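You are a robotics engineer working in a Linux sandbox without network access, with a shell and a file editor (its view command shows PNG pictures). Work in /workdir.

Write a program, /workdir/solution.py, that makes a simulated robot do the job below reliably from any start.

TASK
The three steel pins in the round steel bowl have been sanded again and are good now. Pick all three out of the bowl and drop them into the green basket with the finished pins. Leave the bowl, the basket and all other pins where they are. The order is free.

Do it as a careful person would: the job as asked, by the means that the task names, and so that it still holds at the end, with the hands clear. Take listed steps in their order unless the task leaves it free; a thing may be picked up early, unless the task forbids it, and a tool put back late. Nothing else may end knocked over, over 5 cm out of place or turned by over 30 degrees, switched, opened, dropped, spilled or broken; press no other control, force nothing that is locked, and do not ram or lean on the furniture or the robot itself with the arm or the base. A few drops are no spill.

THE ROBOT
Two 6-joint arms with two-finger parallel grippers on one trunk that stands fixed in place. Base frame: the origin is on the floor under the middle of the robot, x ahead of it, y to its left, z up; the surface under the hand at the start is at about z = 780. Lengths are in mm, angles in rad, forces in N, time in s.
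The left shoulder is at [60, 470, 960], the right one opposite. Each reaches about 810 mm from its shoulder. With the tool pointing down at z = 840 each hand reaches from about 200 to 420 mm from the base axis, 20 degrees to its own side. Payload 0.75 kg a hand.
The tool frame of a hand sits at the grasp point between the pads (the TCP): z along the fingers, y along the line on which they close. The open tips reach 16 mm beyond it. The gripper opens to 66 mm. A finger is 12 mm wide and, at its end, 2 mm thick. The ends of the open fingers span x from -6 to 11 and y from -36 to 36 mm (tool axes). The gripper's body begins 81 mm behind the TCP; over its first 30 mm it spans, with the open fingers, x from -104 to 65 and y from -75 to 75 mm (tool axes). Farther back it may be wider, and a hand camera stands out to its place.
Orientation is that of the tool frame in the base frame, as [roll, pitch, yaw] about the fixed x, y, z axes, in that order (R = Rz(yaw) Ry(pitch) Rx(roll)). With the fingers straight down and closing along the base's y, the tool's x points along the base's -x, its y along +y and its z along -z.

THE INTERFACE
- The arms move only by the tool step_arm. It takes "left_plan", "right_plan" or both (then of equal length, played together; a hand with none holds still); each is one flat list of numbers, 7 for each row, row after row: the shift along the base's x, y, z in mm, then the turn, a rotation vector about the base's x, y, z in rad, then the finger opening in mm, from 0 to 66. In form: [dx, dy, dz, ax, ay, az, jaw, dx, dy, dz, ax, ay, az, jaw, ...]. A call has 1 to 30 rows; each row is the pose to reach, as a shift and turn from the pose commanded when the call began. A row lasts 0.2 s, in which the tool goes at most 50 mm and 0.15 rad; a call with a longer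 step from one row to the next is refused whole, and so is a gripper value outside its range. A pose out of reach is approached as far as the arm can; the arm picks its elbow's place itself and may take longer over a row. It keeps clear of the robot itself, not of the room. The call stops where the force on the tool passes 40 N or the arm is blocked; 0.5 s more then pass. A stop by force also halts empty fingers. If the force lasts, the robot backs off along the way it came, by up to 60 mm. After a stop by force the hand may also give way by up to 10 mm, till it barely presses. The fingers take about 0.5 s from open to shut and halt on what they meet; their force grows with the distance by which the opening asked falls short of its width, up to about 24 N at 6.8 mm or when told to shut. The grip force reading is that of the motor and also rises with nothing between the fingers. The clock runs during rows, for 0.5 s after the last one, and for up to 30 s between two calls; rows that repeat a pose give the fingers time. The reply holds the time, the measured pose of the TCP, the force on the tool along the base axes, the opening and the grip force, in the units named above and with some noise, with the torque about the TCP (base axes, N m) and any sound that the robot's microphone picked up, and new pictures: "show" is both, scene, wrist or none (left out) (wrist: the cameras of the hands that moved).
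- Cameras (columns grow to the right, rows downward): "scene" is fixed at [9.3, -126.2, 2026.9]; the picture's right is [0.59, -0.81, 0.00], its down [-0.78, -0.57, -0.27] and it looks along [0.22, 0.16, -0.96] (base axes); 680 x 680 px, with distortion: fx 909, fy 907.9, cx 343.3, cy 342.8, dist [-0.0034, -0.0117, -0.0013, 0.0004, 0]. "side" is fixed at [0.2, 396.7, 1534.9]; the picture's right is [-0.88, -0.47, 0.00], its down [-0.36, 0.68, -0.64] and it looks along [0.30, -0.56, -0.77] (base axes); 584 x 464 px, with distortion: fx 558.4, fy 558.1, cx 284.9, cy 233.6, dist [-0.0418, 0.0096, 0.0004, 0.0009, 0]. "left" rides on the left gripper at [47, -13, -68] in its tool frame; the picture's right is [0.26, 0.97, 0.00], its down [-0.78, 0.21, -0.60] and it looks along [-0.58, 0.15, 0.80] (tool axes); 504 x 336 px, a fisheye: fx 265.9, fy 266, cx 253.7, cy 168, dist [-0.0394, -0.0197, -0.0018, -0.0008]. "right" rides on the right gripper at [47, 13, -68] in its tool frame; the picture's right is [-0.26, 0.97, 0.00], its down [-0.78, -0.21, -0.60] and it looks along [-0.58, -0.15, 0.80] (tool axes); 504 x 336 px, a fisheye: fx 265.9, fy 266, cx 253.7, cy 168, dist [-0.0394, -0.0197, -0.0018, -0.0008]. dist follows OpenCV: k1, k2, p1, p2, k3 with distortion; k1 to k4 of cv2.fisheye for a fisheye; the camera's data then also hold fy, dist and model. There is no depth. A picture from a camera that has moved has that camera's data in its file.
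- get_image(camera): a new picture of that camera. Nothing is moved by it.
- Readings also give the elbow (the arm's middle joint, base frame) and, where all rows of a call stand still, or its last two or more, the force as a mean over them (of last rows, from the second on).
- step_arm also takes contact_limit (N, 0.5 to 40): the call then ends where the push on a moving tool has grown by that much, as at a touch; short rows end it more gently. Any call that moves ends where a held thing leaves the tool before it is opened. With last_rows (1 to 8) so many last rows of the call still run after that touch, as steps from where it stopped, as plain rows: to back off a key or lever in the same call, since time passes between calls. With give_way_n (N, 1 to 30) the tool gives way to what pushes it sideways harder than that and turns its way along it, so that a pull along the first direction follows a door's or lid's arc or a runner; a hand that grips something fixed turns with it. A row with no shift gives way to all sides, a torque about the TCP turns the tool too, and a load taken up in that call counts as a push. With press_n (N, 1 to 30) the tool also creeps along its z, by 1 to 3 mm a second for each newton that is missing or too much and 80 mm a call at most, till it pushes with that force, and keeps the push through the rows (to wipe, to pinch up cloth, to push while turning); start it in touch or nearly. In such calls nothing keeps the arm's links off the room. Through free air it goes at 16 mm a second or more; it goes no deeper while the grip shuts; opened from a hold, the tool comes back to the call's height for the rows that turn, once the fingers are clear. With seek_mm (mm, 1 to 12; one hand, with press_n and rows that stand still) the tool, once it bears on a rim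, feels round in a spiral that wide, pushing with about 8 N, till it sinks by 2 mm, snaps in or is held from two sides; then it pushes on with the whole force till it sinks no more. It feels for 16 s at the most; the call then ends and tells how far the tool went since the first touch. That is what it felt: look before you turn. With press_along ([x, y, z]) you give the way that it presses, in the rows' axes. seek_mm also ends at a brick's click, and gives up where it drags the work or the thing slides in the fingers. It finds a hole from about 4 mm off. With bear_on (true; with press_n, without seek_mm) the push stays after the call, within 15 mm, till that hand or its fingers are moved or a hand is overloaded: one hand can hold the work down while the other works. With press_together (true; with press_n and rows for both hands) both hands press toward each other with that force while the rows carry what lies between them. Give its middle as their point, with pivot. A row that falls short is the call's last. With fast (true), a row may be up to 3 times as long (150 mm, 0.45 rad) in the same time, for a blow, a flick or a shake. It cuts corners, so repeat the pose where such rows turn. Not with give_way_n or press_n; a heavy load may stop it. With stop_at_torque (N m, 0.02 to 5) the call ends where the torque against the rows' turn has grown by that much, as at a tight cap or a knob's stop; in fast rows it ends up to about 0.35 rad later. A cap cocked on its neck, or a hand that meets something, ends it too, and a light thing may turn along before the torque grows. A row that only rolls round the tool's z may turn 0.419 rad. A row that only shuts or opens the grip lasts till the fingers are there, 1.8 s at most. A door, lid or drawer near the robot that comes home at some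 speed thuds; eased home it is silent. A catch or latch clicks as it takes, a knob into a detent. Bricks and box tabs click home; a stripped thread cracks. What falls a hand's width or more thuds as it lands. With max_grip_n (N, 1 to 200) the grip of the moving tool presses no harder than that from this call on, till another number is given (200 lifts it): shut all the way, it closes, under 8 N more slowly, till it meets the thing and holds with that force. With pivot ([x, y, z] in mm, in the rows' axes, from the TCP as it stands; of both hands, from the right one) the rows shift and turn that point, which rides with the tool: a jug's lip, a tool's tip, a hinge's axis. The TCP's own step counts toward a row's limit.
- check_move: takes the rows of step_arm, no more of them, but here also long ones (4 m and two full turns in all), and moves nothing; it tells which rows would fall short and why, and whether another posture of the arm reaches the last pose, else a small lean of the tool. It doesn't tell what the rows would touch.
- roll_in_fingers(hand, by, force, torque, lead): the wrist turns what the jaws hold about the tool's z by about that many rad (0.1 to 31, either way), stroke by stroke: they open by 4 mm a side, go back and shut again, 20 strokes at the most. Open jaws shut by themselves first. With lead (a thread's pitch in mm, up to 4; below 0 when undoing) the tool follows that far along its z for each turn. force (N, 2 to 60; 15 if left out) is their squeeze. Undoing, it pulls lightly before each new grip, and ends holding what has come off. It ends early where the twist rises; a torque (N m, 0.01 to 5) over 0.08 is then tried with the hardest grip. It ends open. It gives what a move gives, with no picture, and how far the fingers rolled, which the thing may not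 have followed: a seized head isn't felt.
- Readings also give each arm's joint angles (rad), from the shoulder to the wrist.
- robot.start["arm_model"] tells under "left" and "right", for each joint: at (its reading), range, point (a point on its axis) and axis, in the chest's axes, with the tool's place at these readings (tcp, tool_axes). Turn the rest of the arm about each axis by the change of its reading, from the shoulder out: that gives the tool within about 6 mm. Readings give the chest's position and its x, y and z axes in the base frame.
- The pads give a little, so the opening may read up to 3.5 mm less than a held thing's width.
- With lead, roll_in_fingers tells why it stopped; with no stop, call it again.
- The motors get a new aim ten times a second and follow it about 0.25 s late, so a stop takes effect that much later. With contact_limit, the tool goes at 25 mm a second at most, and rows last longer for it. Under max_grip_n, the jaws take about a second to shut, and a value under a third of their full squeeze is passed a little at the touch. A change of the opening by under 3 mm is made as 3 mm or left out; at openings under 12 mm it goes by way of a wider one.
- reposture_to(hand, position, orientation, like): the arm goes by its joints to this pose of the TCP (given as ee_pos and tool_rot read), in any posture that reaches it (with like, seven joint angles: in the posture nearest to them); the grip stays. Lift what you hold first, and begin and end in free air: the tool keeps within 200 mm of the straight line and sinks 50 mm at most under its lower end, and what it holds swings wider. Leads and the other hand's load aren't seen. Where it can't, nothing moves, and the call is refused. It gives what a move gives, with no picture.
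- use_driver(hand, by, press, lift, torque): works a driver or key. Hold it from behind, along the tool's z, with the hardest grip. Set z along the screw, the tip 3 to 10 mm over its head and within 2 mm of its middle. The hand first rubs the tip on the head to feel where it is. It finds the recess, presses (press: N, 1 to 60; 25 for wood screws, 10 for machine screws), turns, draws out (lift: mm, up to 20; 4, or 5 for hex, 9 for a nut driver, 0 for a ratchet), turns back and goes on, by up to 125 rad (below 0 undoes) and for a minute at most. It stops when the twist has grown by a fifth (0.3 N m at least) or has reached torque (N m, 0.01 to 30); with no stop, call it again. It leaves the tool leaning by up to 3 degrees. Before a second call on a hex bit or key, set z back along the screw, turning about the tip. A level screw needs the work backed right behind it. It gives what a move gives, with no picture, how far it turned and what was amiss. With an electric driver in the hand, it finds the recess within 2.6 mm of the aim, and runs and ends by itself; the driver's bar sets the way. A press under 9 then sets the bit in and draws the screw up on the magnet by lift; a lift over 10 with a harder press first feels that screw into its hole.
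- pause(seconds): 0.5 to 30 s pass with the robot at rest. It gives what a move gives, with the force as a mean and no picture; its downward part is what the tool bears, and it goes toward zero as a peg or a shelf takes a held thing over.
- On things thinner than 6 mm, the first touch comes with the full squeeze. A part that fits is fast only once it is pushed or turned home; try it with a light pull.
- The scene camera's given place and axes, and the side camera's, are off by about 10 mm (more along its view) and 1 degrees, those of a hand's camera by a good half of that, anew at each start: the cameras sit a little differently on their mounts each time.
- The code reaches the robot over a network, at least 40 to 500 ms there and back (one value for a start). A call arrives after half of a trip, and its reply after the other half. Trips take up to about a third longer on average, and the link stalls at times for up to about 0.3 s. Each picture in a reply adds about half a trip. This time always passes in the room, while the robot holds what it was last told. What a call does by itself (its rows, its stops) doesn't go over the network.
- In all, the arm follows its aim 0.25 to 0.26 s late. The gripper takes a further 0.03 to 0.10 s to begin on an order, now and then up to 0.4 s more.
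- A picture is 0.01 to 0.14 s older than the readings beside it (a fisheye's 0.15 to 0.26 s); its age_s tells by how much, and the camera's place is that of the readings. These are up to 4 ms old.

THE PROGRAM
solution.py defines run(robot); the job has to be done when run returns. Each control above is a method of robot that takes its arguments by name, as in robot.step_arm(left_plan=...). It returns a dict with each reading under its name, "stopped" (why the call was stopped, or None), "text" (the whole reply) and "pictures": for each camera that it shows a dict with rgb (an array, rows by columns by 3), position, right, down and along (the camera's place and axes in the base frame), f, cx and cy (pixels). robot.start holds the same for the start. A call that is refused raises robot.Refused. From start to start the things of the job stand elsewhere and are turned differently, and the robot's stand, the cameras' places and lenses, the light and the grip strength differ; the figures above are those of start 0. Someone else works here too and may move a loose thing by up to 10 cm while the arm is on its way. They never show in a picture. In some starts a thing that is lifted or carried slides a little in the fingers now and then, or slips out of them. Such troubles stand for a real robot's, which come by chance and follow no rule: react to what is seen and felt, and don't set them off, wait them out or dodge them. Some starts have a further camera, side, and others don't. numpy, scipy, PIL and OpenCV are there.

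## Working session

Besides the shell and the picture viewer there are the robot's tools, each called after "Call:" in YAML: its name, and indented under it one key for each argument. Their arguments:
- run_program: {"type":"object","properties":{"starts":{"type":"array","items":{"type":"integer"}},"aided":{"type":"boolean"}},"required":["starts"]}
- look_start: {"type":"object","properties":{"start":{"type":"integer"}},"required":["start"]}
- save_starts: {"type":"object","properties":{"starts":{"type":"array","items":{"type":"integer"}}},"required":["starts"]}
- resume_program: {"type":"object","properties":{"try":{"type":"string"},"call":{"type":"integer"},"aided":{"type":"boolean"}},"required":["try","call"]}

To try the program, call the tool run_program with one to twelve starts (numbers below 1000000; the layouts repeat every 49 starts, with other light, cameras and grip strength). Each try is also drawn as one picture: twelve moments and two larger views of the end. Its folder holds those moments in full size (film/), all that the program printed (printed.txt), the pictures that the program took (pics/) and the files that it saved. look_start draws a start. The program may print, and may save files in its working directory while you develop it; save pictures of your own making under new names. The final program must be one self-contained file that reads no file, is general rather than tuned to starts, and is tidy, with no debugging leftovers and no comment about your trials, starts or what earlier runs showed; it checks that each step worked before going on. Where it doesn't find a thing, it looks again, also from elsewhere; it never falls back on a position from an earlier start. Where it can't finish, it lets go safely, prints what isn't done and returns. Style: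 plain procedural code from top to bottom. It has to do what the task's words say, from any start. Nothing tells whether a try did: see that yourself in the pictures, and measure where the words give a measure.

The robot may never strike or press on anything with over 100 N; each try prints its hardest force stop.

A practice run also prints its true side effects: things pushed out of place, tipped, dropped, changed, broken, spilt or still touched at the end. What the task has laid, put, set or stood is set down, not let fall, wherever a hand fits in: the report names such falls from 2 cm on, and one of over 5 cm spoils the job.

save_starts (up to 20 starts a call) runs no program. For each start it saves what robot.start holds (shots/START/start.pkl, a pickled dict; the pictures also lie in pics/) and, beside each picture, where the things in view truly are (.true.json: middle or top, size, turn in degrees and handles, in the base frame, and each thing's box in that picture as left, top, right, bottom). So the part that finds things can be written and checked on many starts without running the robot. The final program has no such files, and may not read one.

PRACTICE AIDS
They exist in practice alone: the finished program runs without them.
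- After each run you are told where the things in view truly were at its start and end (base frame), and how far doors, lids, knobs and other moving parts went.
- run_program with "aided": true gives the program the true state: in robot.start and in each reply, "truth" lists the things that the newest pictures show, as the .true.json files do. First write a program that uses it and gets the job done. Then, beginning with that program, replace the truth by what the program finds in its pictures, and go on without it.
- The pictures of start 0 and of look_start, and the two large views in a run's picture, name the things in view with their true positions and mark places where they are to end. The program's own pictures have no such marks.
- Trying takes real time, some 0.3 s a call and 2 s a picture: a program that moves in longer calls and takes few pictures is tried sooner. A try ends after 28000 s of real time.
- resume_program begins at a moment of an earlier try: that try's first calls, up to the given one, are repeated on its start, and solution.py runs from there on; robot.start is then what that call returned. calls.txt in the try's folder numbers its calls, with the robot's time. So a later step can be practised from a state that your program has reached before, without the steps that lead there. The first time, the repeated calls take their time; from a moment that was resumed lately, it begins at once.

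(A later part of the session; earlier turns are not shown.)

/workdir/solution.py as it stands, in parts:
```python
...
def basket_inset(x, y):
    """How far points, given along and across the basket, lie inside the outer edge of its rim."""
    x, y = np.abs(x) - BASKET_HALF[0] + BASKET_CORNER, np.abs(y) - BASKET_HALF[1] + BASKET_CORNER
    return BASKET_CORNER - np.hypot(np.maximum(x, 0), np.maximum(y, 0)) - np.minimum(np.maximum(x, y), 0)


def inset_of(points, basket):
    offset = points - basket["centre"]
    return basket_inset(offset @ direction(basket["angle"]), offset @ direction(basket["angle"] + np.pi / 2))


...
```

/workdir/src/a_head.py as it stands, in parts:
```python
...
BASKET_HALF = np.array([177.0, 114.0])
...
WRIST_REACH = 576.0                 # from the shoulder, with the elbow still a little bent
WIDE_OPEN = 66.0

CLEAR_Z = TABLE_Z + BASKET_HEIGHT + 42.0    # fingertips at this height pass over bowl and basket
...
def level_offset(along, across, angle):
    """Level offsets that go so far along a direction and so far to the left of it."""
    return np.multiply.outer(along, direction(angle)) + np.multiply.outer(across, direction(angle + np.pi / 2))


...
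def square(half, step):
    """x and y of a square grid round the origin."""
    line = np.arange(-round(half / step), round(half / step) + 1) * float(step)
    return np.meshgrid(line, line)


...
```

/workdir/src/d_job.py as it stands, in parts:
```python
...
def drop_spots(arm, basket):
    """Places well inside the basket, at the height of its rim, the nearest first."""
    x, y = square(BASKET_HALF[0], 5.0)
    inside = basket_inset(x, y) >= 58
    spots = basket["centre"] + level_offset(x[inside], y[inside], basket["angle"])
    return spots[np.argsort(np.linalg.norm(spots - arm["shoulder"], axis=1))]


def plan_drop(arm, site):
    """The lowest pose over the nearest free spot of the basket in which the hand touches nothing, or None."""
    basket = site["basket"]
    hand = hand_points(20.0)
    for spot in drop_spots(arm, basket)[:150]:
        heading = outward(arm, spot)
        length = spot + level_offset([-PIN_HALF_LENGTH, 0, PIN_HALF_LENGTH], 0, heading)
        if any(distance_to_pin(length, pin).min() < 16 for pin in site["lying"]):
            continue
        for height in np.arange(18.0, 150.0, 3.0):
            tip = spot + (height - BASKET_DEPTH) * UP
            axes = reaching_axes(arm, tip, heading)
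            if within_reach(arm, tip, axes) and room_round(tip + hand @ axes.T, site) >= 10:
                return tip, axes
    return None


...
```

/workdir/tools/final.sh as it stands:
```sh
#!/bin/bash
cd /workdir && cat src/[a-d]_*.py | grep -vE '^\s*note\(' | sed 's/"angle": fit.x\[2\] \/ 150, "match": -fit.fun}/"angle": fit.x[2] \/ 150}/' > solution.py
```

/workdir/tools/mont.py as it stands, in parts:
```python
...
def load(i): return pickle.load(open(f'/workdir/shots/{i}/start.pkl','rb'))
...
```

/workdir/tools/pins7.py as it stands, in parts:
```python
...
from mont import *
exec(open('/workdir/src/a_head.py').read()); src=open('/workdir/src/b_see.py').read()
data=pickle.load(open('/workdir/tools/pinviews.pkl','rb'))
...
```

Call:
run_program:
  starts: [30,31,32,33,34,35,36,37,38]

```text
start 30: the program ran to its end; ended at 129 s after 92 calls; force stops 0; side effects: none; picture: runs/021_start30/film.png
truly, at the start (base frame, mm): rejected pin middle [346.0, -102.0, 788.0], turned -82.0 degrees; green basket middle [402.0, 127.0, 817.0], turned 94.0 degrees; rejected pin middle [360.0, -107.0, 788.0], turned 95.0 degrees; rejected pin middle [374.0, -105.0, 788.0], turned -96.0 degrees; steel bowl middle [360.0, -105.0, 809.0], turned -90.0 degrees; finished pin middle [386.0, 91.0, 787.0], turned 98.0 degrees; finished pin middle [413.0, 103.0, 787.0], turned 174.0 degrees; finished pin middle [394.0, 148.0, 787.0], turned 40.0 degrees; finished pin middle [413.0, 174.0, 787.0], turned -163.0 degrees; rough pin middle [416.0, -175.0, 784.0], turned -156.0 degrees; rough pin middle [402.0, -241.0, 784.0], turned 62.0 degrees; rough pin middle [407.0, -257.0, 788.0], turned -153.0 degrees; rough pin middle [453.0, -234.0,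 793.0], turned 30.0 degrees; rough pin middle [439.0, -259.0, 795.0], turned -165.0 degrees; rough pin middle [438.0, -236.0, 784.0], turned -9.0 degrees; rough pin middle [452.0, -212.0, 784.0], turned 36.0 degrees
truly, at the end (base frame, mm): rejected pin middle [290.0, 59.0, 787.0], turned -115.0 degrees; green basket middle [402.0, 127.0, 817.0], turned 94.0 degrees; rejected pin middle [340.0, 63.0, 787.0], turned 61.0 degrees; rejected pin middle [315.0, 61.0, 787.0], turned -117.0 degrees; on-off key middle [339.0, 469.0, 817.0], slid to -0.0 (shut 0.0, open 2.0); tare key middle [332.0, 505.0, 817.0], slid to -0.0 (shut 0.0, open 2.0); sanding sponge middle [355.0, -372.0, 793.0]; parts scale middle [392.0, 537.0, 802.0], turned -80.0 degrees; rough pin middle [421.0, -343.0, 784.0], turned 83.0 degrees; rough pin middle [440.0, -381.0, 784.0], turned 125.0 degrees; rough pin middle [438.0, -365.0, 784.0], turned -47.0 degrees; rough pin middle [443.0, -353.0, 784.0], turned 128.0 degrees; rough pin middle [468.0, -379.0, 784.0], turned 59.0 degrees; rough pin middle [465.0, -368.0, 784.0], turned 47.0 degrees; rough pin middle [479.0, -435.0, 784.0], turned 35.0 degrees; rough pin middle [448.0, -329.0, 784.0], turned -161.0 degrees
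truly, parts that move: on-off key slides from 0 (shut) to 2 (open) mm: -0 at the start, -0 to -0 on the way, -0 at the end; tare key slides from 0 (shut) to 2 (open) mm: -0 at the start, -0 to -0 on the way, -0 at the end
Done: all three pins are in the basket.

start 31: the program ran to its end; ended at 148 s after 89 calls; force stops 0; side effects: none; picture: runs/021_start31/film.png
truly, at the start (base frame, mm): rejected pin middle [296.0, -152.0, 788.0], turned -82.0 degrees; green basket middle [454.0, 124.0, 817.0], turned -88.0 degrees; rejected pin middle [310.0, -157.0, 788.0], turned 95.0 degrees; rejected pin middle [324.0, -155.0, 788.0], turned -96.0 degrees; finished pin middle [442.0, 77.0, 787.0], turned 16.0 degrees; steel bowl middle [310.0, -155.0, 809.0], turned -90.0 degrees; finished pin middle [461.0, 102.0, 787.0], turned -141.0 degrees; rough pin middle [389.0, -309.0, 795.0], turned -165.0 degrees; rough pin middle [357.0, -307.0, 788.0], turned -153.0 degrees; rough pin middle [415.0, -296.0, 800.0], turned -138.0 degrees; rough pin middle [392.0, -318.0, 796.0], turned -170.0 degrees; finished pin middle [444.0, 148.0, 787.0], turned -7.0 degrees; rough pin middle [352.0, -291.0, 784.0], turned 62.0 degrees; rough pin middle [403.0, -284.0, 793.0], turned 30.0 degrees; rough pin middle [366.0, -225.0, 784.0], turned -156.0 degrees; rough pin middle [409.0, -308.0, 793.0], turned -72.0 degrees
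truly, at the end (base frame, mm): rejected pin middle [343.0, 64.0, 787.0], turned -118.0 degrees; green basket middle [454.0, 124.0, 817.0], turned -88.0 degrees; rejected pin middle [369.0, 65.0, 787.0], turned 61.0 degrees; rejected pin middle [343.0, 93.0, 787.0], turned -116.0 degrees; tare key middle [282.0, 455.0, 817.0], slid to -0.0 (shut 0.0, open 2.0); on-off key middle [289.0, 419.0, 817.0], slid to -0.0 (shut 0.0, open 2.0); sanding sponge middle [305.0, -422.0, 793.0]; parts scale middle [342.0, 487.0, 802.0], turned -80.0 degrees; rough pin middle [371.0, -393.0, 784.0], turned 83.0 degrees; rough pin middle [388.0, -415.0, 784.0], turned -47.0 degrees; rough pin middle [390.0, -431.0, 784.0], turned 125.0 degrees; rough pin middle [393.0, -403.0, 784.0], turned 128.0 degrees; rough pin middle [398.0, -379.0, 784.0], turned -161.0 degrees; rough pin middle [389.0, -360.0, 784.0], turned -79.0 degrees; rough pin middle [377.0, -339.0, 784.0], turned 9.0 degrees; rough pin middle [394.0, -349.0, 789.0], turned -104.0 degrees
truly, parts that move: tare key slides from 0 (shut) to 2 (open) mm: -0 at the start, -0 to -0 on the way, -0 at the end; on-off key slides from 0 (shut) to 2 (open) mm: -0 at the start, -0 to -0 on the way, -0 at the end
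Done: all three pins are in the basket.

start 32: the program ran to its end; ended at 122 s after 92 calls; force stops 0; side effects: none; picture: runs/021_start32/film.png
truly, at the start (base frame, mm): rejected pin middle [296.0, -102.0, 788.0], turned -82.0 degrees; green basket middle [445.0, 122.0, 817.0], turned 91.0 degrees; rejected pin middle [310.0, -107.0, 788.0], turned 95.0 degrees; rejected pin middle [324.0, -105.0, 788.0], turned -96.0 degrees; steel bowl middle [310.0, -105.0, 809.0], turned -90.0 degrees; rough pin middle [366.0, -175.0, 784.0], turned -156.0 degrees; rough pin middle [352.0, -241.0, 784.0], turned 62.0 degrees; rough pin middle [403.0, -234.0, 793.0], turned 30.0 degrees; rough pin middle [357.0, -257.0, 788.0], turned -153.0 degrees; rough pin middle [415.0, -245.0, 800.0], turned -138.0 degrees; rough pin middle [389.0, -259.0, 795.0], turned -165.0 degrees; rough pin middle [402.0, -212.0, 784.0], turned 36.0 degrees; rough pin middle [393.0, -268.0, 796.0], turned -170.0 degrees; rough pin middle [388.0, -236.0, 784.0], turned -9.0 degrees; rough pin middle [443.0, -202.0, 797.0], turned 99.0 degrees; rough pin middle [412.0, -241.0, 792.0], turned 56.0 degrees
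truly, at the end (base frame, mm): rejected pin middle [334.0, 69.0, 787.0], turned -118.0 degrees; green basket middle [445.0, 122.0, 817.0], turned 91.0 degrees; rejected pin middle [375.0, 72.0, 787.0], turned 59.0 degrees; rejected pin middle [352.0, 68.0, 787.0], turned -120.0 degrees; on-off key middle [289.0, 469.0, 817.0], slid to -0.0 (shut 0.0, open 2.0); tare key middle [282.0, 505.0, 817.0], slid to -0.0 (shut 0.0, open 2.0); sanding sponge middle [305.0, -372.0, 793.0]; parts scale middle [342.0, 537.0, 802.0], turned -80.0 degrees; rough pin middle [390.0, -381.0, 784.0], turned 125.0 degrees; rough pin middle [388.0, -365.0, 784.0], turned -47.0 degrees; rough pin middle [371.0, -343.0, 784.0], turned 83.0 degrees; rough pin middle [393.0, -353.0, 784.0], turned 128.0 degrees; rough pin middle [429.0, -435.0, 784.0], turned 35.0 degrees; rough pin middle [418.0, -379.0, 784.0], turned 59.0 degrees; rough pin middle [415.0, -368.0, 784.0], turned 47.0 degrees; rough pin middle [412.0, -344.0, 784.0], turned 80.0 degrees
truly, parts that move: on-off key slides from 0 (shut) to 2 (open) mm: -0 at the start, -0 to -0 on the way, -0 at the end; tare key slides from 0 (shut) to 2 (open) mm: -0 at the start, -0 to -0 on the way, -0 at the end
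Done: all three pins are in the basket.

start 33: the program ran to its end; ended at 143 s after 96 calls; force stops 0; side effects: none; picture: runs/021_start33/film.png
truly, at the start (base frame, mm): rejected pin middle [296.0, -52.0, 788.0], turned -82.0 degrees; green basket middle [404.0, 187.0, 817.0], turned -85.0 degrees; rejected pin middle [310.0, -57.0, 788.0], turned 95.0 degrees; rejected pin middle [324.0, -55.0, 788.0], turned -96.0 degrees; steel bowl middle [310.0, -55.0, 809.0], turned -90.0 degrees; rough pin middle [366.0, -125.0, 784.0], turned -156.0 degrees; finished pin middle [395.0, 139.0, 787.0], turned 19.0 degrees; finished pin middle [412.0, 165.0, 787.0], turned -138.0 degrees; rough pin middle [403.0, -184.0, 793.0], turned 30.0 degrees; rough pin middle [352.0, -191.0, 784.0], turned 62.0 degrees; finished pin middle [393.0, 210.0, 787.0], turned -4.0 degrees; rough pin middle [415.0, -196.0, 800.0], turned -138.0 degrees; rough pin middle [402.0, -162.0, 784.0], turned 36.0 degrees; rough pin middle [389.0, -209.0, 795.0], turned -165.0 degrees; rough pin middle [357.0, -207.0, 788.0], turned -153.0 degrees; rough pin middle [443.0, -152.0, 797.0], turned 99.0 degrees
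truly, at the end (base frame, mm): rejected pin middle [295.0, 121.0, 787.0], turned -114.0 degrees; green basket middle [404.0, 187.0, 817.0], turned -85.0 degrees; rejected pin middle [316.0, 120.0, 787.0], turned 65.0 degrees; rejected pin middle [342.0, 124.0, 787.0], turned -118.0 degrees; on-off key middle [289.0, 519.0, 817.0], slid to -0.0 (shut 0.0, open 2.0); tare key middle [282.0, 555.0, 817.0], slid to -0.0 (shut 0.0, open 2.0); sanding sponge middle [305.0, -322.0, 793.0]; parts scale middle [342.0, 587.0, 802.0], turned -80.0 degrees; rough pin middle [390.0, -331.0, 784.0], turned 125.0 degrees; rough pin middle [429.0, -385.0, 784.0], turned 35.0 degrees; rough pin middle [388.0, -315.0, 784.0], turned -47.0 degrees; rough pin middle [371.0, -293.0, 784.0], turned 83.0 degrees; pink rag middle [358.0, -590.0, 783.0], its own corners [[305.0, -546.0, 781.0], [303.0, -551.0, 783.0], [304.0, -553.0, 784.0], [306.0, -548.0, 787.0]], 27% lying open; rough pin middle [393.0, -303.0, 784.0], turned 128.0 degrees; rough pin middle [418.0, -330.0, 784.0], turned 59.0 degrees; rough pin middle [415.0, -318.0, 784.0], turned 47.0 degrees
truly, parts that move: on-off key slides from 0 (shut) to 2 (open) mm: -0 at the start, -0 to -0 on the way, -0 at the end; tare key slides from 0 (shut) to 2 (open) mm: -0 at the start, -0 to -0 on the way, -0 at the end
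Done: all three pins are in the basket.

start 34: the program ran to its end; ended at 132 s after 91 calls; force stops 0; side effects: none; picture: runs/021_start34/film.png
truly, at the start (base frame, mm): rejected pin middle [296.0, -102.0, 788.0], turned -82.0 degrees; green basket middle [442.0, 134.0, 817.0], turned 99.0 degrees; rejected pin middle [310.0, -107.0, 788.0], turned 95.0 degrees; rejected pin middle [324.0, -105.0, 788.0], turned -96.0 degrees; finished pin middle [430.0, 97.0, 787.0], turned 103.0 degrees; finished pin middle [432.0, 155.0, 787.0], turned 46.0 degrees; finished pin middle [455.0, 112.0, 787.0], turned 180.0 degrees; finished pin middle [448.0, 182.0, 787.0], turned -157.0 degrees; steel bowl middle [310.0, -105.0, 809.0], turned -90.0 degrees; rough pin middle [352.0, -241.0, 784.0], turned 62.0 degrees; rough pin middle [357.0, -257.0, 788.0], turned -153.0 degrees; rough pin middle [366.0, -175.0, 784.0], turned -156.0 degrees; rough pin middle [389.0, -259.0, 795.0], turned -165.0 degrees; rough pin middle [403.0, -234.0, 793.0], turned 30.0 degrees; rough pin middle [392.0, -268.0, 796.0], turned -170.0 degrees; rough pin middle [415.0, -246.0, 800.0], turned -138.0 degrees
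truly, at the end (base frame, mm): rejected pin middle [333.0, 58.0, 787.0], turned -118.0 degrees; green basket middle [442.0, 134.0, 817.0], turned 99.0 degrees; rejected pin middle [373.0, 66.0, 787.0], turned 59.0 degrees; rejected pin middle [353.0, 62.0, 787.0], turned -120.0 degrees; on-off key middle [289.0, 469.0, 817.0], slid to -0.0 (shut 0.0, open 2.0); tare key middle [282.0, 505.0, 817.0], slid to -0.0 (shut 0.0, open 2.0); sanding sponge middle [305.0, -372.0, 793.0]; parts scale middle [342.0, 537.0, 802.0], turned -80.0 degrees; rough pin middle [390.0, -381.0, 784.0], turned 125.0 degrees; rough pin middle [388.0, -365.0, 784.0], turned -47.0 degrees; rough pin middle [371.0, -343.0, 784.0], turned 83.0 degrees; rough pin middle [393.0, -353.0, 784.0], turned 128.0 degrees; rough pin middle [429.0, -435.0, 784.0], turned 35.0 degrees; rough pin middle [418.0, -380.0, 784.0], turned 59.0 degrees; rough pin middle [415.0, -368.0, 784.0], turned 47.0 degrees; rough pin middle [412.0, -344.0, 784.0], turned 80.0 degrees
truly, parts that move: on-off key slides from 0 (shut) to 2 (open) mm: -0 at the start, -0 to -0 on the way, -0 at the end; tare key slides from 0 (shut) to 2 (open) mm: -0 at the start, -0 to -0 on the way, -0 at the end
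Done: all three pins are in the basket.

start 35: the program ran to its end; ended at 123 s after 92 calls; force stops 0; side effects: none; picture: runs/021_start35/film.png
truly, at the start (base frame, mm): rejected pin middle [296.0, -152.0, 788.0], turned -82.0 degrees; green basket middle [375.0, 80.0, 817.0], turned 88.0 degrees; rejected pin middle [310.0, -157.0, 788.0], turned 95.0 degrees; rejected pin middle [324.0, -155.0, 788.0], turned -96.0 degrees; finished pin middle [355.0, 47.0, 787.0], turned 92.0 degrees; finished pin middle [383.0, 56.0, 787.0], turned 168.0 degrees; finished pin middle [370.0, 103.0, 787.0], turned 34.0 degrees; finished pin middle [391.0, 126.0, 787.0], turned -169.0 degrees; steel bowl middle [310.0, -155.0, 809.0], turned -90.0 degrees; rough pin middle [415.0, -295.0, 800.0], turned -138.0 degrees; rough pin middle [389.0, -309.0, 795.0], turned -165.0 degrees; rough pin middle [403.0, -284.0, 793.0], turned 30.0 degrees; rough pin middle [393.0, -318.0, 796.0], turned -170.0 degrees; rough pin middle [357.0, -307.0, 788.0], turned -153.0 degrees; rough pin middle [366.0, -225.0, 784.0], turned -156.0 degrees; rough pin middle [352.0, -291.0, 784.0], turned 62.0 degrees
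truly, at the end (base frame, mm): rejected pin middle [267.0, 32.0, 787.0], turned -112.0 degrees; green basket middle [375.0, 80.0, 817.0], turned 88.0 degrees; rejected pin middle [316.0, 28.0, 787.0], turned 63.0 degrees; rejected pin middle [290.0, 28.0, 787.0], turned -114.0 degrees; tare key middle [282.0, 455.0, 817.0], slid to -0.0 (shut 0.0, open 2.0); on-off key middle [289.0, 419.0, 817.0], slid to -0.0 (shut 0.0, open 2.0); sanding sponge middle [305.0, -422.0, 793.0]; parts scale middle [342.0, 487.0, 802.0], turned -80.0 degrees; rough pin middle [371.0, -393.0, 784.0], turned 83.0 degrees; rough pin middle [388.0, -415.0, 784.0], turned -47.0 degrees; rough pin middle [390.0, -431.0, 784.0], turned 125.0 degrees; rough pin middle [393.0, -403.0, 784.0], turned 128.0 degrees; rough pin middle [398.0, -379.0, 784.0], turned -161.0 degrees; rough pin middle [415.0, -418.0, 784.0], turned 47.0 degrees; rough pin middle [389.0, -360.0, 784.0], turned -79.0 degrees; rough pin middle [418.0, -429.0, 784.0], turned 59.0 degrees
truly, parts that move: tare key slides from 0 (shut) to 2 (open) mm: -0 at the start, -0 to -0 on the way, -0 at the end; on-off key slides from 0 (shut) to 2 (open) mm: -0 at the start, -0 to -0 on the way, -0 at the end
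Done: all three pins are in the basket.

start 36: the program ran to its end; ended at 136 s after 93 calls; force stops 0; side effects: none; picture: runs/021_start36/film.png
truly, at the start (base frame, mm): rejected pin middle [296.0, -52.0, 788.0], turned -82.0 degrees; green basket middle [462.0, 172.0, 817.0], turned -94.0 degrees; rejected pin middle [310.0, -57.0, 788.0], turned 95.0 degrees; rejected pin middle [324.0, -55.0, 788.0], turned -96.0 degrees; steel bowl middle [310.0, -55.0, 809.0], turned -90.0 degrees; rough pin middle [366.0, -125.0, 784.0], turned -156.0 degrees; rough pin middle [352.0, -191.0, 784.0], turned 62.0 degrees; rough pin middle [357.0, -207.0, 788.0], turned -153.0 degrees; rough pin middle [389.0, -209.0, 795.0], turned -165.0 degrees; rough pin middle [403.0, -184.0, 793.0], turned 30.0 degrees; rough pin middle [415.0, -195.0, 800.0], turned -138.0 degrees; rough pin middle [393.0, -218.0, 796.0], turned -170.0 degrees; rough pin middle [388.0, -186.0, 784.0], turned -9.0 degrees; rough pin middle [376.0, -204.0, 784.0], turned -32.0 degrees; rough pin middle [360.0, -219.0, 784.0], turned -146.0 degrees; rough pin middle [412.0, -191.0, 792.0], turned 56.0 degrees
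truly, at the end (base frame, mm): rejected pin middle [343.0, 127.0, 787.0], turned -118.0 degrees; green basket middle [462.0, 172.0, 817.0], turned -95.0 degrees; rejected pin middle [382.0, 124.0, 787.0], turned 59.0 degrees; rejected pin middle [360.0, 125.0, 787.0], turned -119.0 degrees; on-off key middle [289.0, 519.0, 817.0], slid to -0.0 (shut 0.0, open 2.0); tare key middle [282.0, 555.0, 817.0], slid to -0.0 (shut 0.0, open 2.0); sanding sponge middle [305.0, -322.0, 793.0]; parts scale middle [342.0, 587.0, 802.0], turned -80.0 degrees; rough pin middle [390.0, -331.0, 784.0], turned 125.0 degrees; rough pin middle [429.0, -385.0, 784.0], turned 35.0 degrees; pink rag middle [359.0, -590.0, 783.0], its own corners [[305.0, -546.0, 781.0], [303.0, -551.0, 783.0], [304.0, -553.0, 784.0], [307.0, -548.0, 787.0]], 27% lying open; rough pin middle [388.0, -315.0, 784.0], turned -47.0 degrees; rough pin middle [371.0, -293.0, 784.0], turned 83.0 degrees; rough pin middle [418.0, -329.0, 784.0], turned 59.0 degrees; rough pin middle [393.0, -303.0, 784.0], turned 128.0 degrees; rough pin middle [415.0, -318.0, 784.0], turned 47.0 degrees
truly, parts that move: on-off key slides from 0 (shut) to 2 (open) mm: -0 at the start, -0 to -0 on the way, -0 at the end; tare key slides from 0 (shut) to 2 (open) mm: -0 at the start, -0 to -0 on the way, -0 at the end
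Done: all three pins are in the basket.

start 37: the program ran to its end; ended at 129 s after 92 calls; force stops 0; side effects: none; picture: runs/021_start37/film.png
truly, at the start (base frame, mm): rejected pin middle [296.0, -102.0, 788.0], turned -82.0 degrees; green basket middle [435.0, 205.0, 817.0], turned 177.0 degrees; rejected pin middle [310.0, -107.0, 788.0], turned 95.0 degrees; rejected pin middle [324.0, -105.0, 788.0], turned -96.0 degrees; steel bowl middle [310.0, -105.0, 809.0], turned -90.0 degrees; rough pin middle [366.0, -175.0, 784.0], turned -156.0 degrees; finished pin middle [389.0, 222.0, 787.0], turned -80.0 degrees; rough pin middle [352.0, -241.0, 784.0], turned 62.0 degrees; finished pin middle [412.0, 200.0, 787.0], turned 123.0 degrees; rough pin middle [357.0, -257.0, 788.0], turned -153.0 degrees; rough pin middle [403.0, -234.0, 793.0], turned 30.0 degrees; rough pin middle [402.0, -212.0, 784.0], turned 36.0 degrees; rough pin middle [388.0, -236.0, 784.0], turned -9.0 degrees; rough pin middle [389.0, -259.0, 795.0], turned -165.0 degrees; rough pin middle [415.0, -246.0, 800.0], turned -138.0 degrees; rough pin middle [376.0, -254.0, 784.0], turned -32.0 degrees
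truly, at the end (base frame, mm): rejected pin middle [371.0, 95.0, 787.0], turned -120.0 degrees; green basket middle [435.0, 205.0, 817.0], turned 177.0 degrees; rejected pin middle [401.0, 97.0, 787.0], turned 58.0 degrees; rejected pin middle [384.0, 95.0, 787.0], turned -121.0 degrees; on-off key middle [289.0, 469.0, 817.0], slid to -0.0 (shut 0.0, open 2.0); tare key middle [282.0, 505.0, 817.0], slid to -0.0 (shut 0.0, open 2.0); sanding sponge middle [305.0, -372.0, 793.0]; parts scale middle [342.0, 537.0, 802.0], turned -80.0 degrees; rough pin middle [390.0, -381.0, 784.0], turned 125.0 degrees; rough pin middle [388.0, -365.0, 784.0], turned -47.0 degrees; rough pin middle [371.0, -343.0, 784.0], turned 83.0 degrees; rough pin middle [393.0, -353.0, 784.0], turned 128.0 degrees; rough pin middle [429.0, -435.0, 784.0], turned 35.0 degrees; rough pin middle [418.0, -380.0, 784.0], turned 59.0 degrees; rough pin middle [415.0, -368.0, 784.0], turned 47.0 degrees; rough pin middle [412.0, -344.0, 784.0], turned 80.0 degrees
truly, parts that move: on-off key slides from 0 (shut) to 2 (open) mm: -0 at the start, -0 to -0 on the way, -0 at the end; tare key slides from 0 (shut) to 2 (open) mm: -0 at the start, -0 to -0 on the way, -0 at the end
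Done: all three pins are in the basket.

start 38: the program ran to its end; ended at 144 s after 93 calls; force stops 0; side effects: none; picture: runs/021_start38/film.png
truly, at the start (base frame, mm): rejected pin middle [296.0, -102.0, 788.0], turned -82.0 degrees; green basket middle [484.0, 116.0, 817.0], turned 87.0 degrees; rejected pin middle [310.0, -107.0, 788.0], turned 95.0 degrees; rejected pin middle [324.0, -105.0, 788.0], turned -96.0 degrees; rough pin middle [415.0, -245.0, 800.0], turned -138.0 degrees; rough pin middle [393.0, -268.0, 796.0], turned -170.0 degrees; rough pin middle [389.0, -259.0, 795.0], turned -165.0 degrees; rough pin middle [422.0, -258.0, 797.0], turned -93.0 degrees; rough pin middle [428.0, -249.0, 798.0], turned 120.0 degrees; rough pin middle [409.0, -258.0, 793.0], turned -72.0 degrees; rough pin middle [403.0, -234.0, 793.0], turned 30.0 degrees; rough pin middle [412.0, -241.0, 792.0], turned 56.0 degrees; rough pin middle [393.0, -263.0, 789.0], turned 113.0 degrees; rough pin middle [357.0, -257.0, 788.0], turned -153.0 degrees; rough pin middle [450.0, -233.0, 799.0], turned -2.0 degrees; rough pin middle [381.0, -270.0, 787.0], turned 20.0 degrees
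truly, at the end (base frame, mm): rejected pin middle [385.0, 61.0, 787.0], turned -120.0 degrees; green basket middle [484.0, 116.0, 817.0], turned 87.0 degrees; rejected pin middle [405.0, 60.0, 787.0], turned 58.0 degrees; rejected pin middle [365.0, 62.0, 787.0], turned -119.0 degrees; on-off key middle [289.0, 469.0, 817.0], slid to -0.0 (shut 0.0, open 2.0); tare key middle [282.0, 505.0, 817.0], slid to -0.0 (shut 0.0, open 2.0); sanding sponge middle [305.0, -372.0, 793.0]; parts scale middle [342.0, 537.0, 802.0], turned -80.0 degrees; rough pin middle [390.0, -381.0, 784.0], turned 125.0 degrees; rough pin middle [371.0, -343.0, 784.0], turned 83.0 degrees; rough pin middle [388.0, -365.0, 784.0], turned -47.0 degrees; rough pin middle [393.0, -353.0, 784.0], turned 128.0 degrees; rough pin middle [429.0, -435.0, 784.0], turned 35.0 degrees; rough pin middle [418.0, -379.0, 784.0], turned 59.0 degrees; rough pin middle [415.0, -368.0, 784.0], turned 47.0 degrees; rough pin middle [412.0, -344.0, 784.0], turned 80.0 degrees
truly, parts that move: on-off key slides from 0 (shut) to 2 (open) mm: -0 at the start, -0 to -0 on the way, -0 at the end; tare key slides from 0 (shut) to 2 (open) mm: -0 at the start, -0 to -0 on the way, -0 at the end
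Done: all three pins are in the basket.
```

View /workdir/runs/021_start37/film.png

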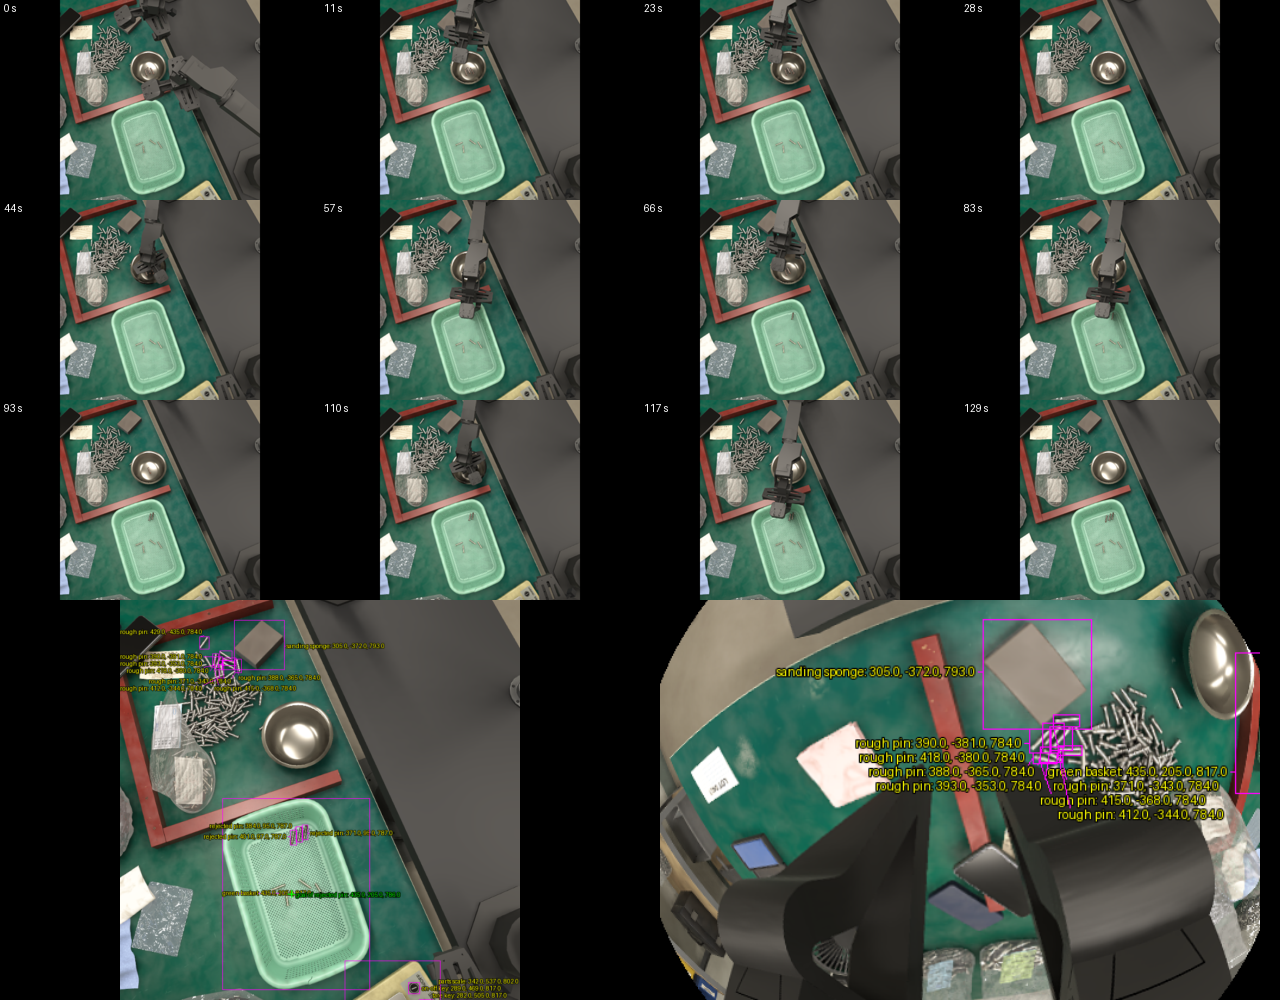

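```bash
cd /workdir && cp solution.py final_v1.py && python3 - <<'EOF'
def edit(p,pairs):
    s=open(p).read()
    for a,b in pairs:
        assert s.count(a)==1,(p,a,s.count(a)); s=s.replace(a,b)
    open(p,'w').write(s)
edit('src/a_head.py',[('''WIDE_OPEN = 66.0
''','''EASY_REACH = 700.0                  # of the fingertips, with the hand leaning no more than halfway
WIDE_OPEN = 66.0
''')])
edit('src/d_job.py',[
('''    """Places well inside the basket, at the height of its rim, the nearest first."""
    x, y = square(BASKET_HALF[0], 5.0)
    inside = basket_inset(x, y) >= 58
    spots = basket["centre"] + level_offset(x[inside], y[inside], basket["angle"])
    return spots[np.argsort(np.linalg.norm(spots - arm["shoulder"], axis=1))]
''','''    """Places over the basket's floor, at the height of its rim; first those in easy reach and away from the wall."""
    x, y = square(BASKET_HALF[0], 5.0)
    inside = basket_inset(x, y) >= 58
    spots = basket["centre"] + level_offset(x[inside], y[inside], basket["angle"])
    distance = np.linalg.norm(spots - arm["shoulder"], axis=1)
    effort = distance + 3 * np.maximum(distance - EASY_REACH, 0)
    return spots[np.argsort(effort - 2.5 * np.minimum(inset_of(spots, basket), 78))]
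'''),
('''over the nearest free spot of the basket''','''over the first free spot of the basket'''),
])
EOF
tools/final.sh; cp solution.py final_v2.py
cat > tools/spots.py <<'EOF'
import pickle,numpy as np
L=pickle.load(open('/workdir/runs/020_start174/log.pkl','rb'))
class R: start=L[0][3]
B=[(371,129,87),(375,80,88),(402,127,94),(462,121,90),(484,116,87),(435,205,177),(378,262,1),(358,193,15),(527,161,91),(512,209,90),(508,218,-85),(552,164,-90),(583,148,-84),(524,248,88)]
for b in B:
    line=str(b)
    for f in ('final_v1.py','final_v2.py'):
        G={}; exec(open('/workdir/'+f).read(),G); arm=G['new_arm'](R,'right')
        a=np.radians(b[2]+90); basket={'centre':np.array([b[0],b[1],852.]),'angle':a}
        fin=[{'centre':basket['centre']+G['level_offset'](u,v,a)*s,'angle':0.} for u,v in ((20,33),(5,-23),(-8,24),(-16,-46)) for s in (1,)]
        site={'bowl':np.array([310,-105,835.5]),'basket':basket,'lying':list(fin)}; line+=' |'
        for k in range(3):
            tip,axes=G['plan_drop'](arm,site); site['lying'].append({'centre':tip,'angle':G['outward'](arm,tip)}); o=tip-basket['centre']
            line+=' (%d,%d) h%d t%d f%d'%(abs(o@G['direction'](a)),abs(o@G['direction'](a+np.pi/2)),tip[2]-783,np.degrees(np.arccos(-axes[2,2])),min(G['flat_distance'](tip,p['centre']) for p in fin))
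    print(line)
EOF
python3 tools/spots.py
```

```text
(371, 129, 87) | (115,55) h54 t4 f97 (94,55) h48 t7 f78 (75,55) h51 t8 f59 | (95,35) h18 t10 f75 (75,35) h24 t13 f55 (54,35) h30 t15 f35
(375, 80, 88) | (115,54) h48 t0 f97 (95,54) h42 t0 f78 (75,54) h42 t0 f59 | (94,34) h18 t0 f75 (74,34) h18 t0 f55 (54,34) h18 t3 f35
(402, 127, 94) | (115,55) h54 t4 f97 (94,55) h54 t8 f78 (75,55) h57 t9 f59 | (95,35) h24 t10 f75 (75,35) h36 t14 f55 (100,5) h39 t17 f84
(462, 121, 90) | (115,55) h57 t12 f97 (95,55) h57 t15 f78 (75,55) h63 t16 f59 | (95,35) h39 t17 f75 (75,35) h45 t20 f55 (54,35) h48 t23 f35
(484, 116, 87) | (115,55) h57 t15 f97 (94,55) h63 t16 f78 (75,55) h66 t20 f59 | (95,35) h39 t20 f75 (75,35) h48 t23 f55 (54,35) h48 t26 f35
(435, 205, 177) | (115,55) h66 t21 f114 (114,34) h60 t23 f110 (114,14) h66 t27 f106 | (100,34) h54 t27 f95 (100,14) h54 t29 f93 (100,4) h57 t32 f84
(378, 262, 1) | (114,54) h69 t29 f111 (114,34) h69 t31 f107 (114,14) h69 t34 f107 | (100,34) h60 t34 f92 (110,19) h66 t34 f102 (100,54) h69 t32 f97
(358, 193, 15) | (115,55) h63 t10 f111 (115,29) h57 t15 f107 (90,55) h63 t15 f87 | (100,35) h42 t16 f92 (75,35) h45 t21 f67 (100,9) h45 t20 f93
(527, 161, 91) | (114,54) h69 t29 f97 (95,54) h69 t32 f78 (74,54) h75 t37 f59 | (104,39) h63 t34 f85 (89,49) h69 t34 f72 (115,24) h72 t37 f95
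(512, 209, 90) | (115,55) h72 t40 f97 (95,55) h78 t43 f78 (75,55) h78 t46 f59 | (115,55) h72 t40 f97 (95,55) h78 t43 f78 (75,55) h78 t46 f59
(508, 218, -85) | (115,55) h75 t41 f99 (95,55) h78 t43 f79 (75,55) h78 t48 f59 | (115,55) h75 t41 f99 (95,55) h78 t43 f79 (75,55) h78 t48 f59
(552, 164, -90) | (115,55) h69 t34 f99 (95,55) h75 t39 f79 (75,55) h78 t42 f59 | (115,55) h69 t34 f99 (95,55) h75 t39 f79 (75,55) h78 t42 f59
(583, 148, -84) | (114,55) h75 t34 f99 (90,55) h75 t39 f74 (114,30) h72 t39 f100 | (114,55) h75 t34 f99 (114,30) h72 t39 f100 (90,55) h75 t39 f74
(524, 248, 88) | (115,54) h87 t56 f97 (95,54) h87 t61 f78 (75,54) h87 t65 f59 | (115,54) h87 t56 f97 (95,54) h87 t61 f78 (75,54) h87 t65 f59
```

```bash
cd /workdir && sed -i 's/for height in np.arange(18.0, 150.0, 3.0):/for height in np.arange(30.0, 150.0, 3.0):/; s/distance_to_pin(length, pin).min() < 16 for/distance_to_pin(length, pin).min() < 20 for/' src/d_job.py && tools/final.sh && cp solution.py final_v2.py && python3 tools/spots.py | sed 's/|.*|/|/'; cat src/[a-d]_*.py tools/devwrap.py > solution.py
```

```text
Traceback (most recent call last):
  File "/workdir/tools/spots.py", line 13, in <module>
    tip,axes=G['plan_drop'](arm,site); site['lying'].append({'centre':tip,'angle':G['outward'](arm,tip)}); o=tip-basket['centre']
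    ^^^^^^^^
TypeError: cannot unpack non-iterable NoneType object
```

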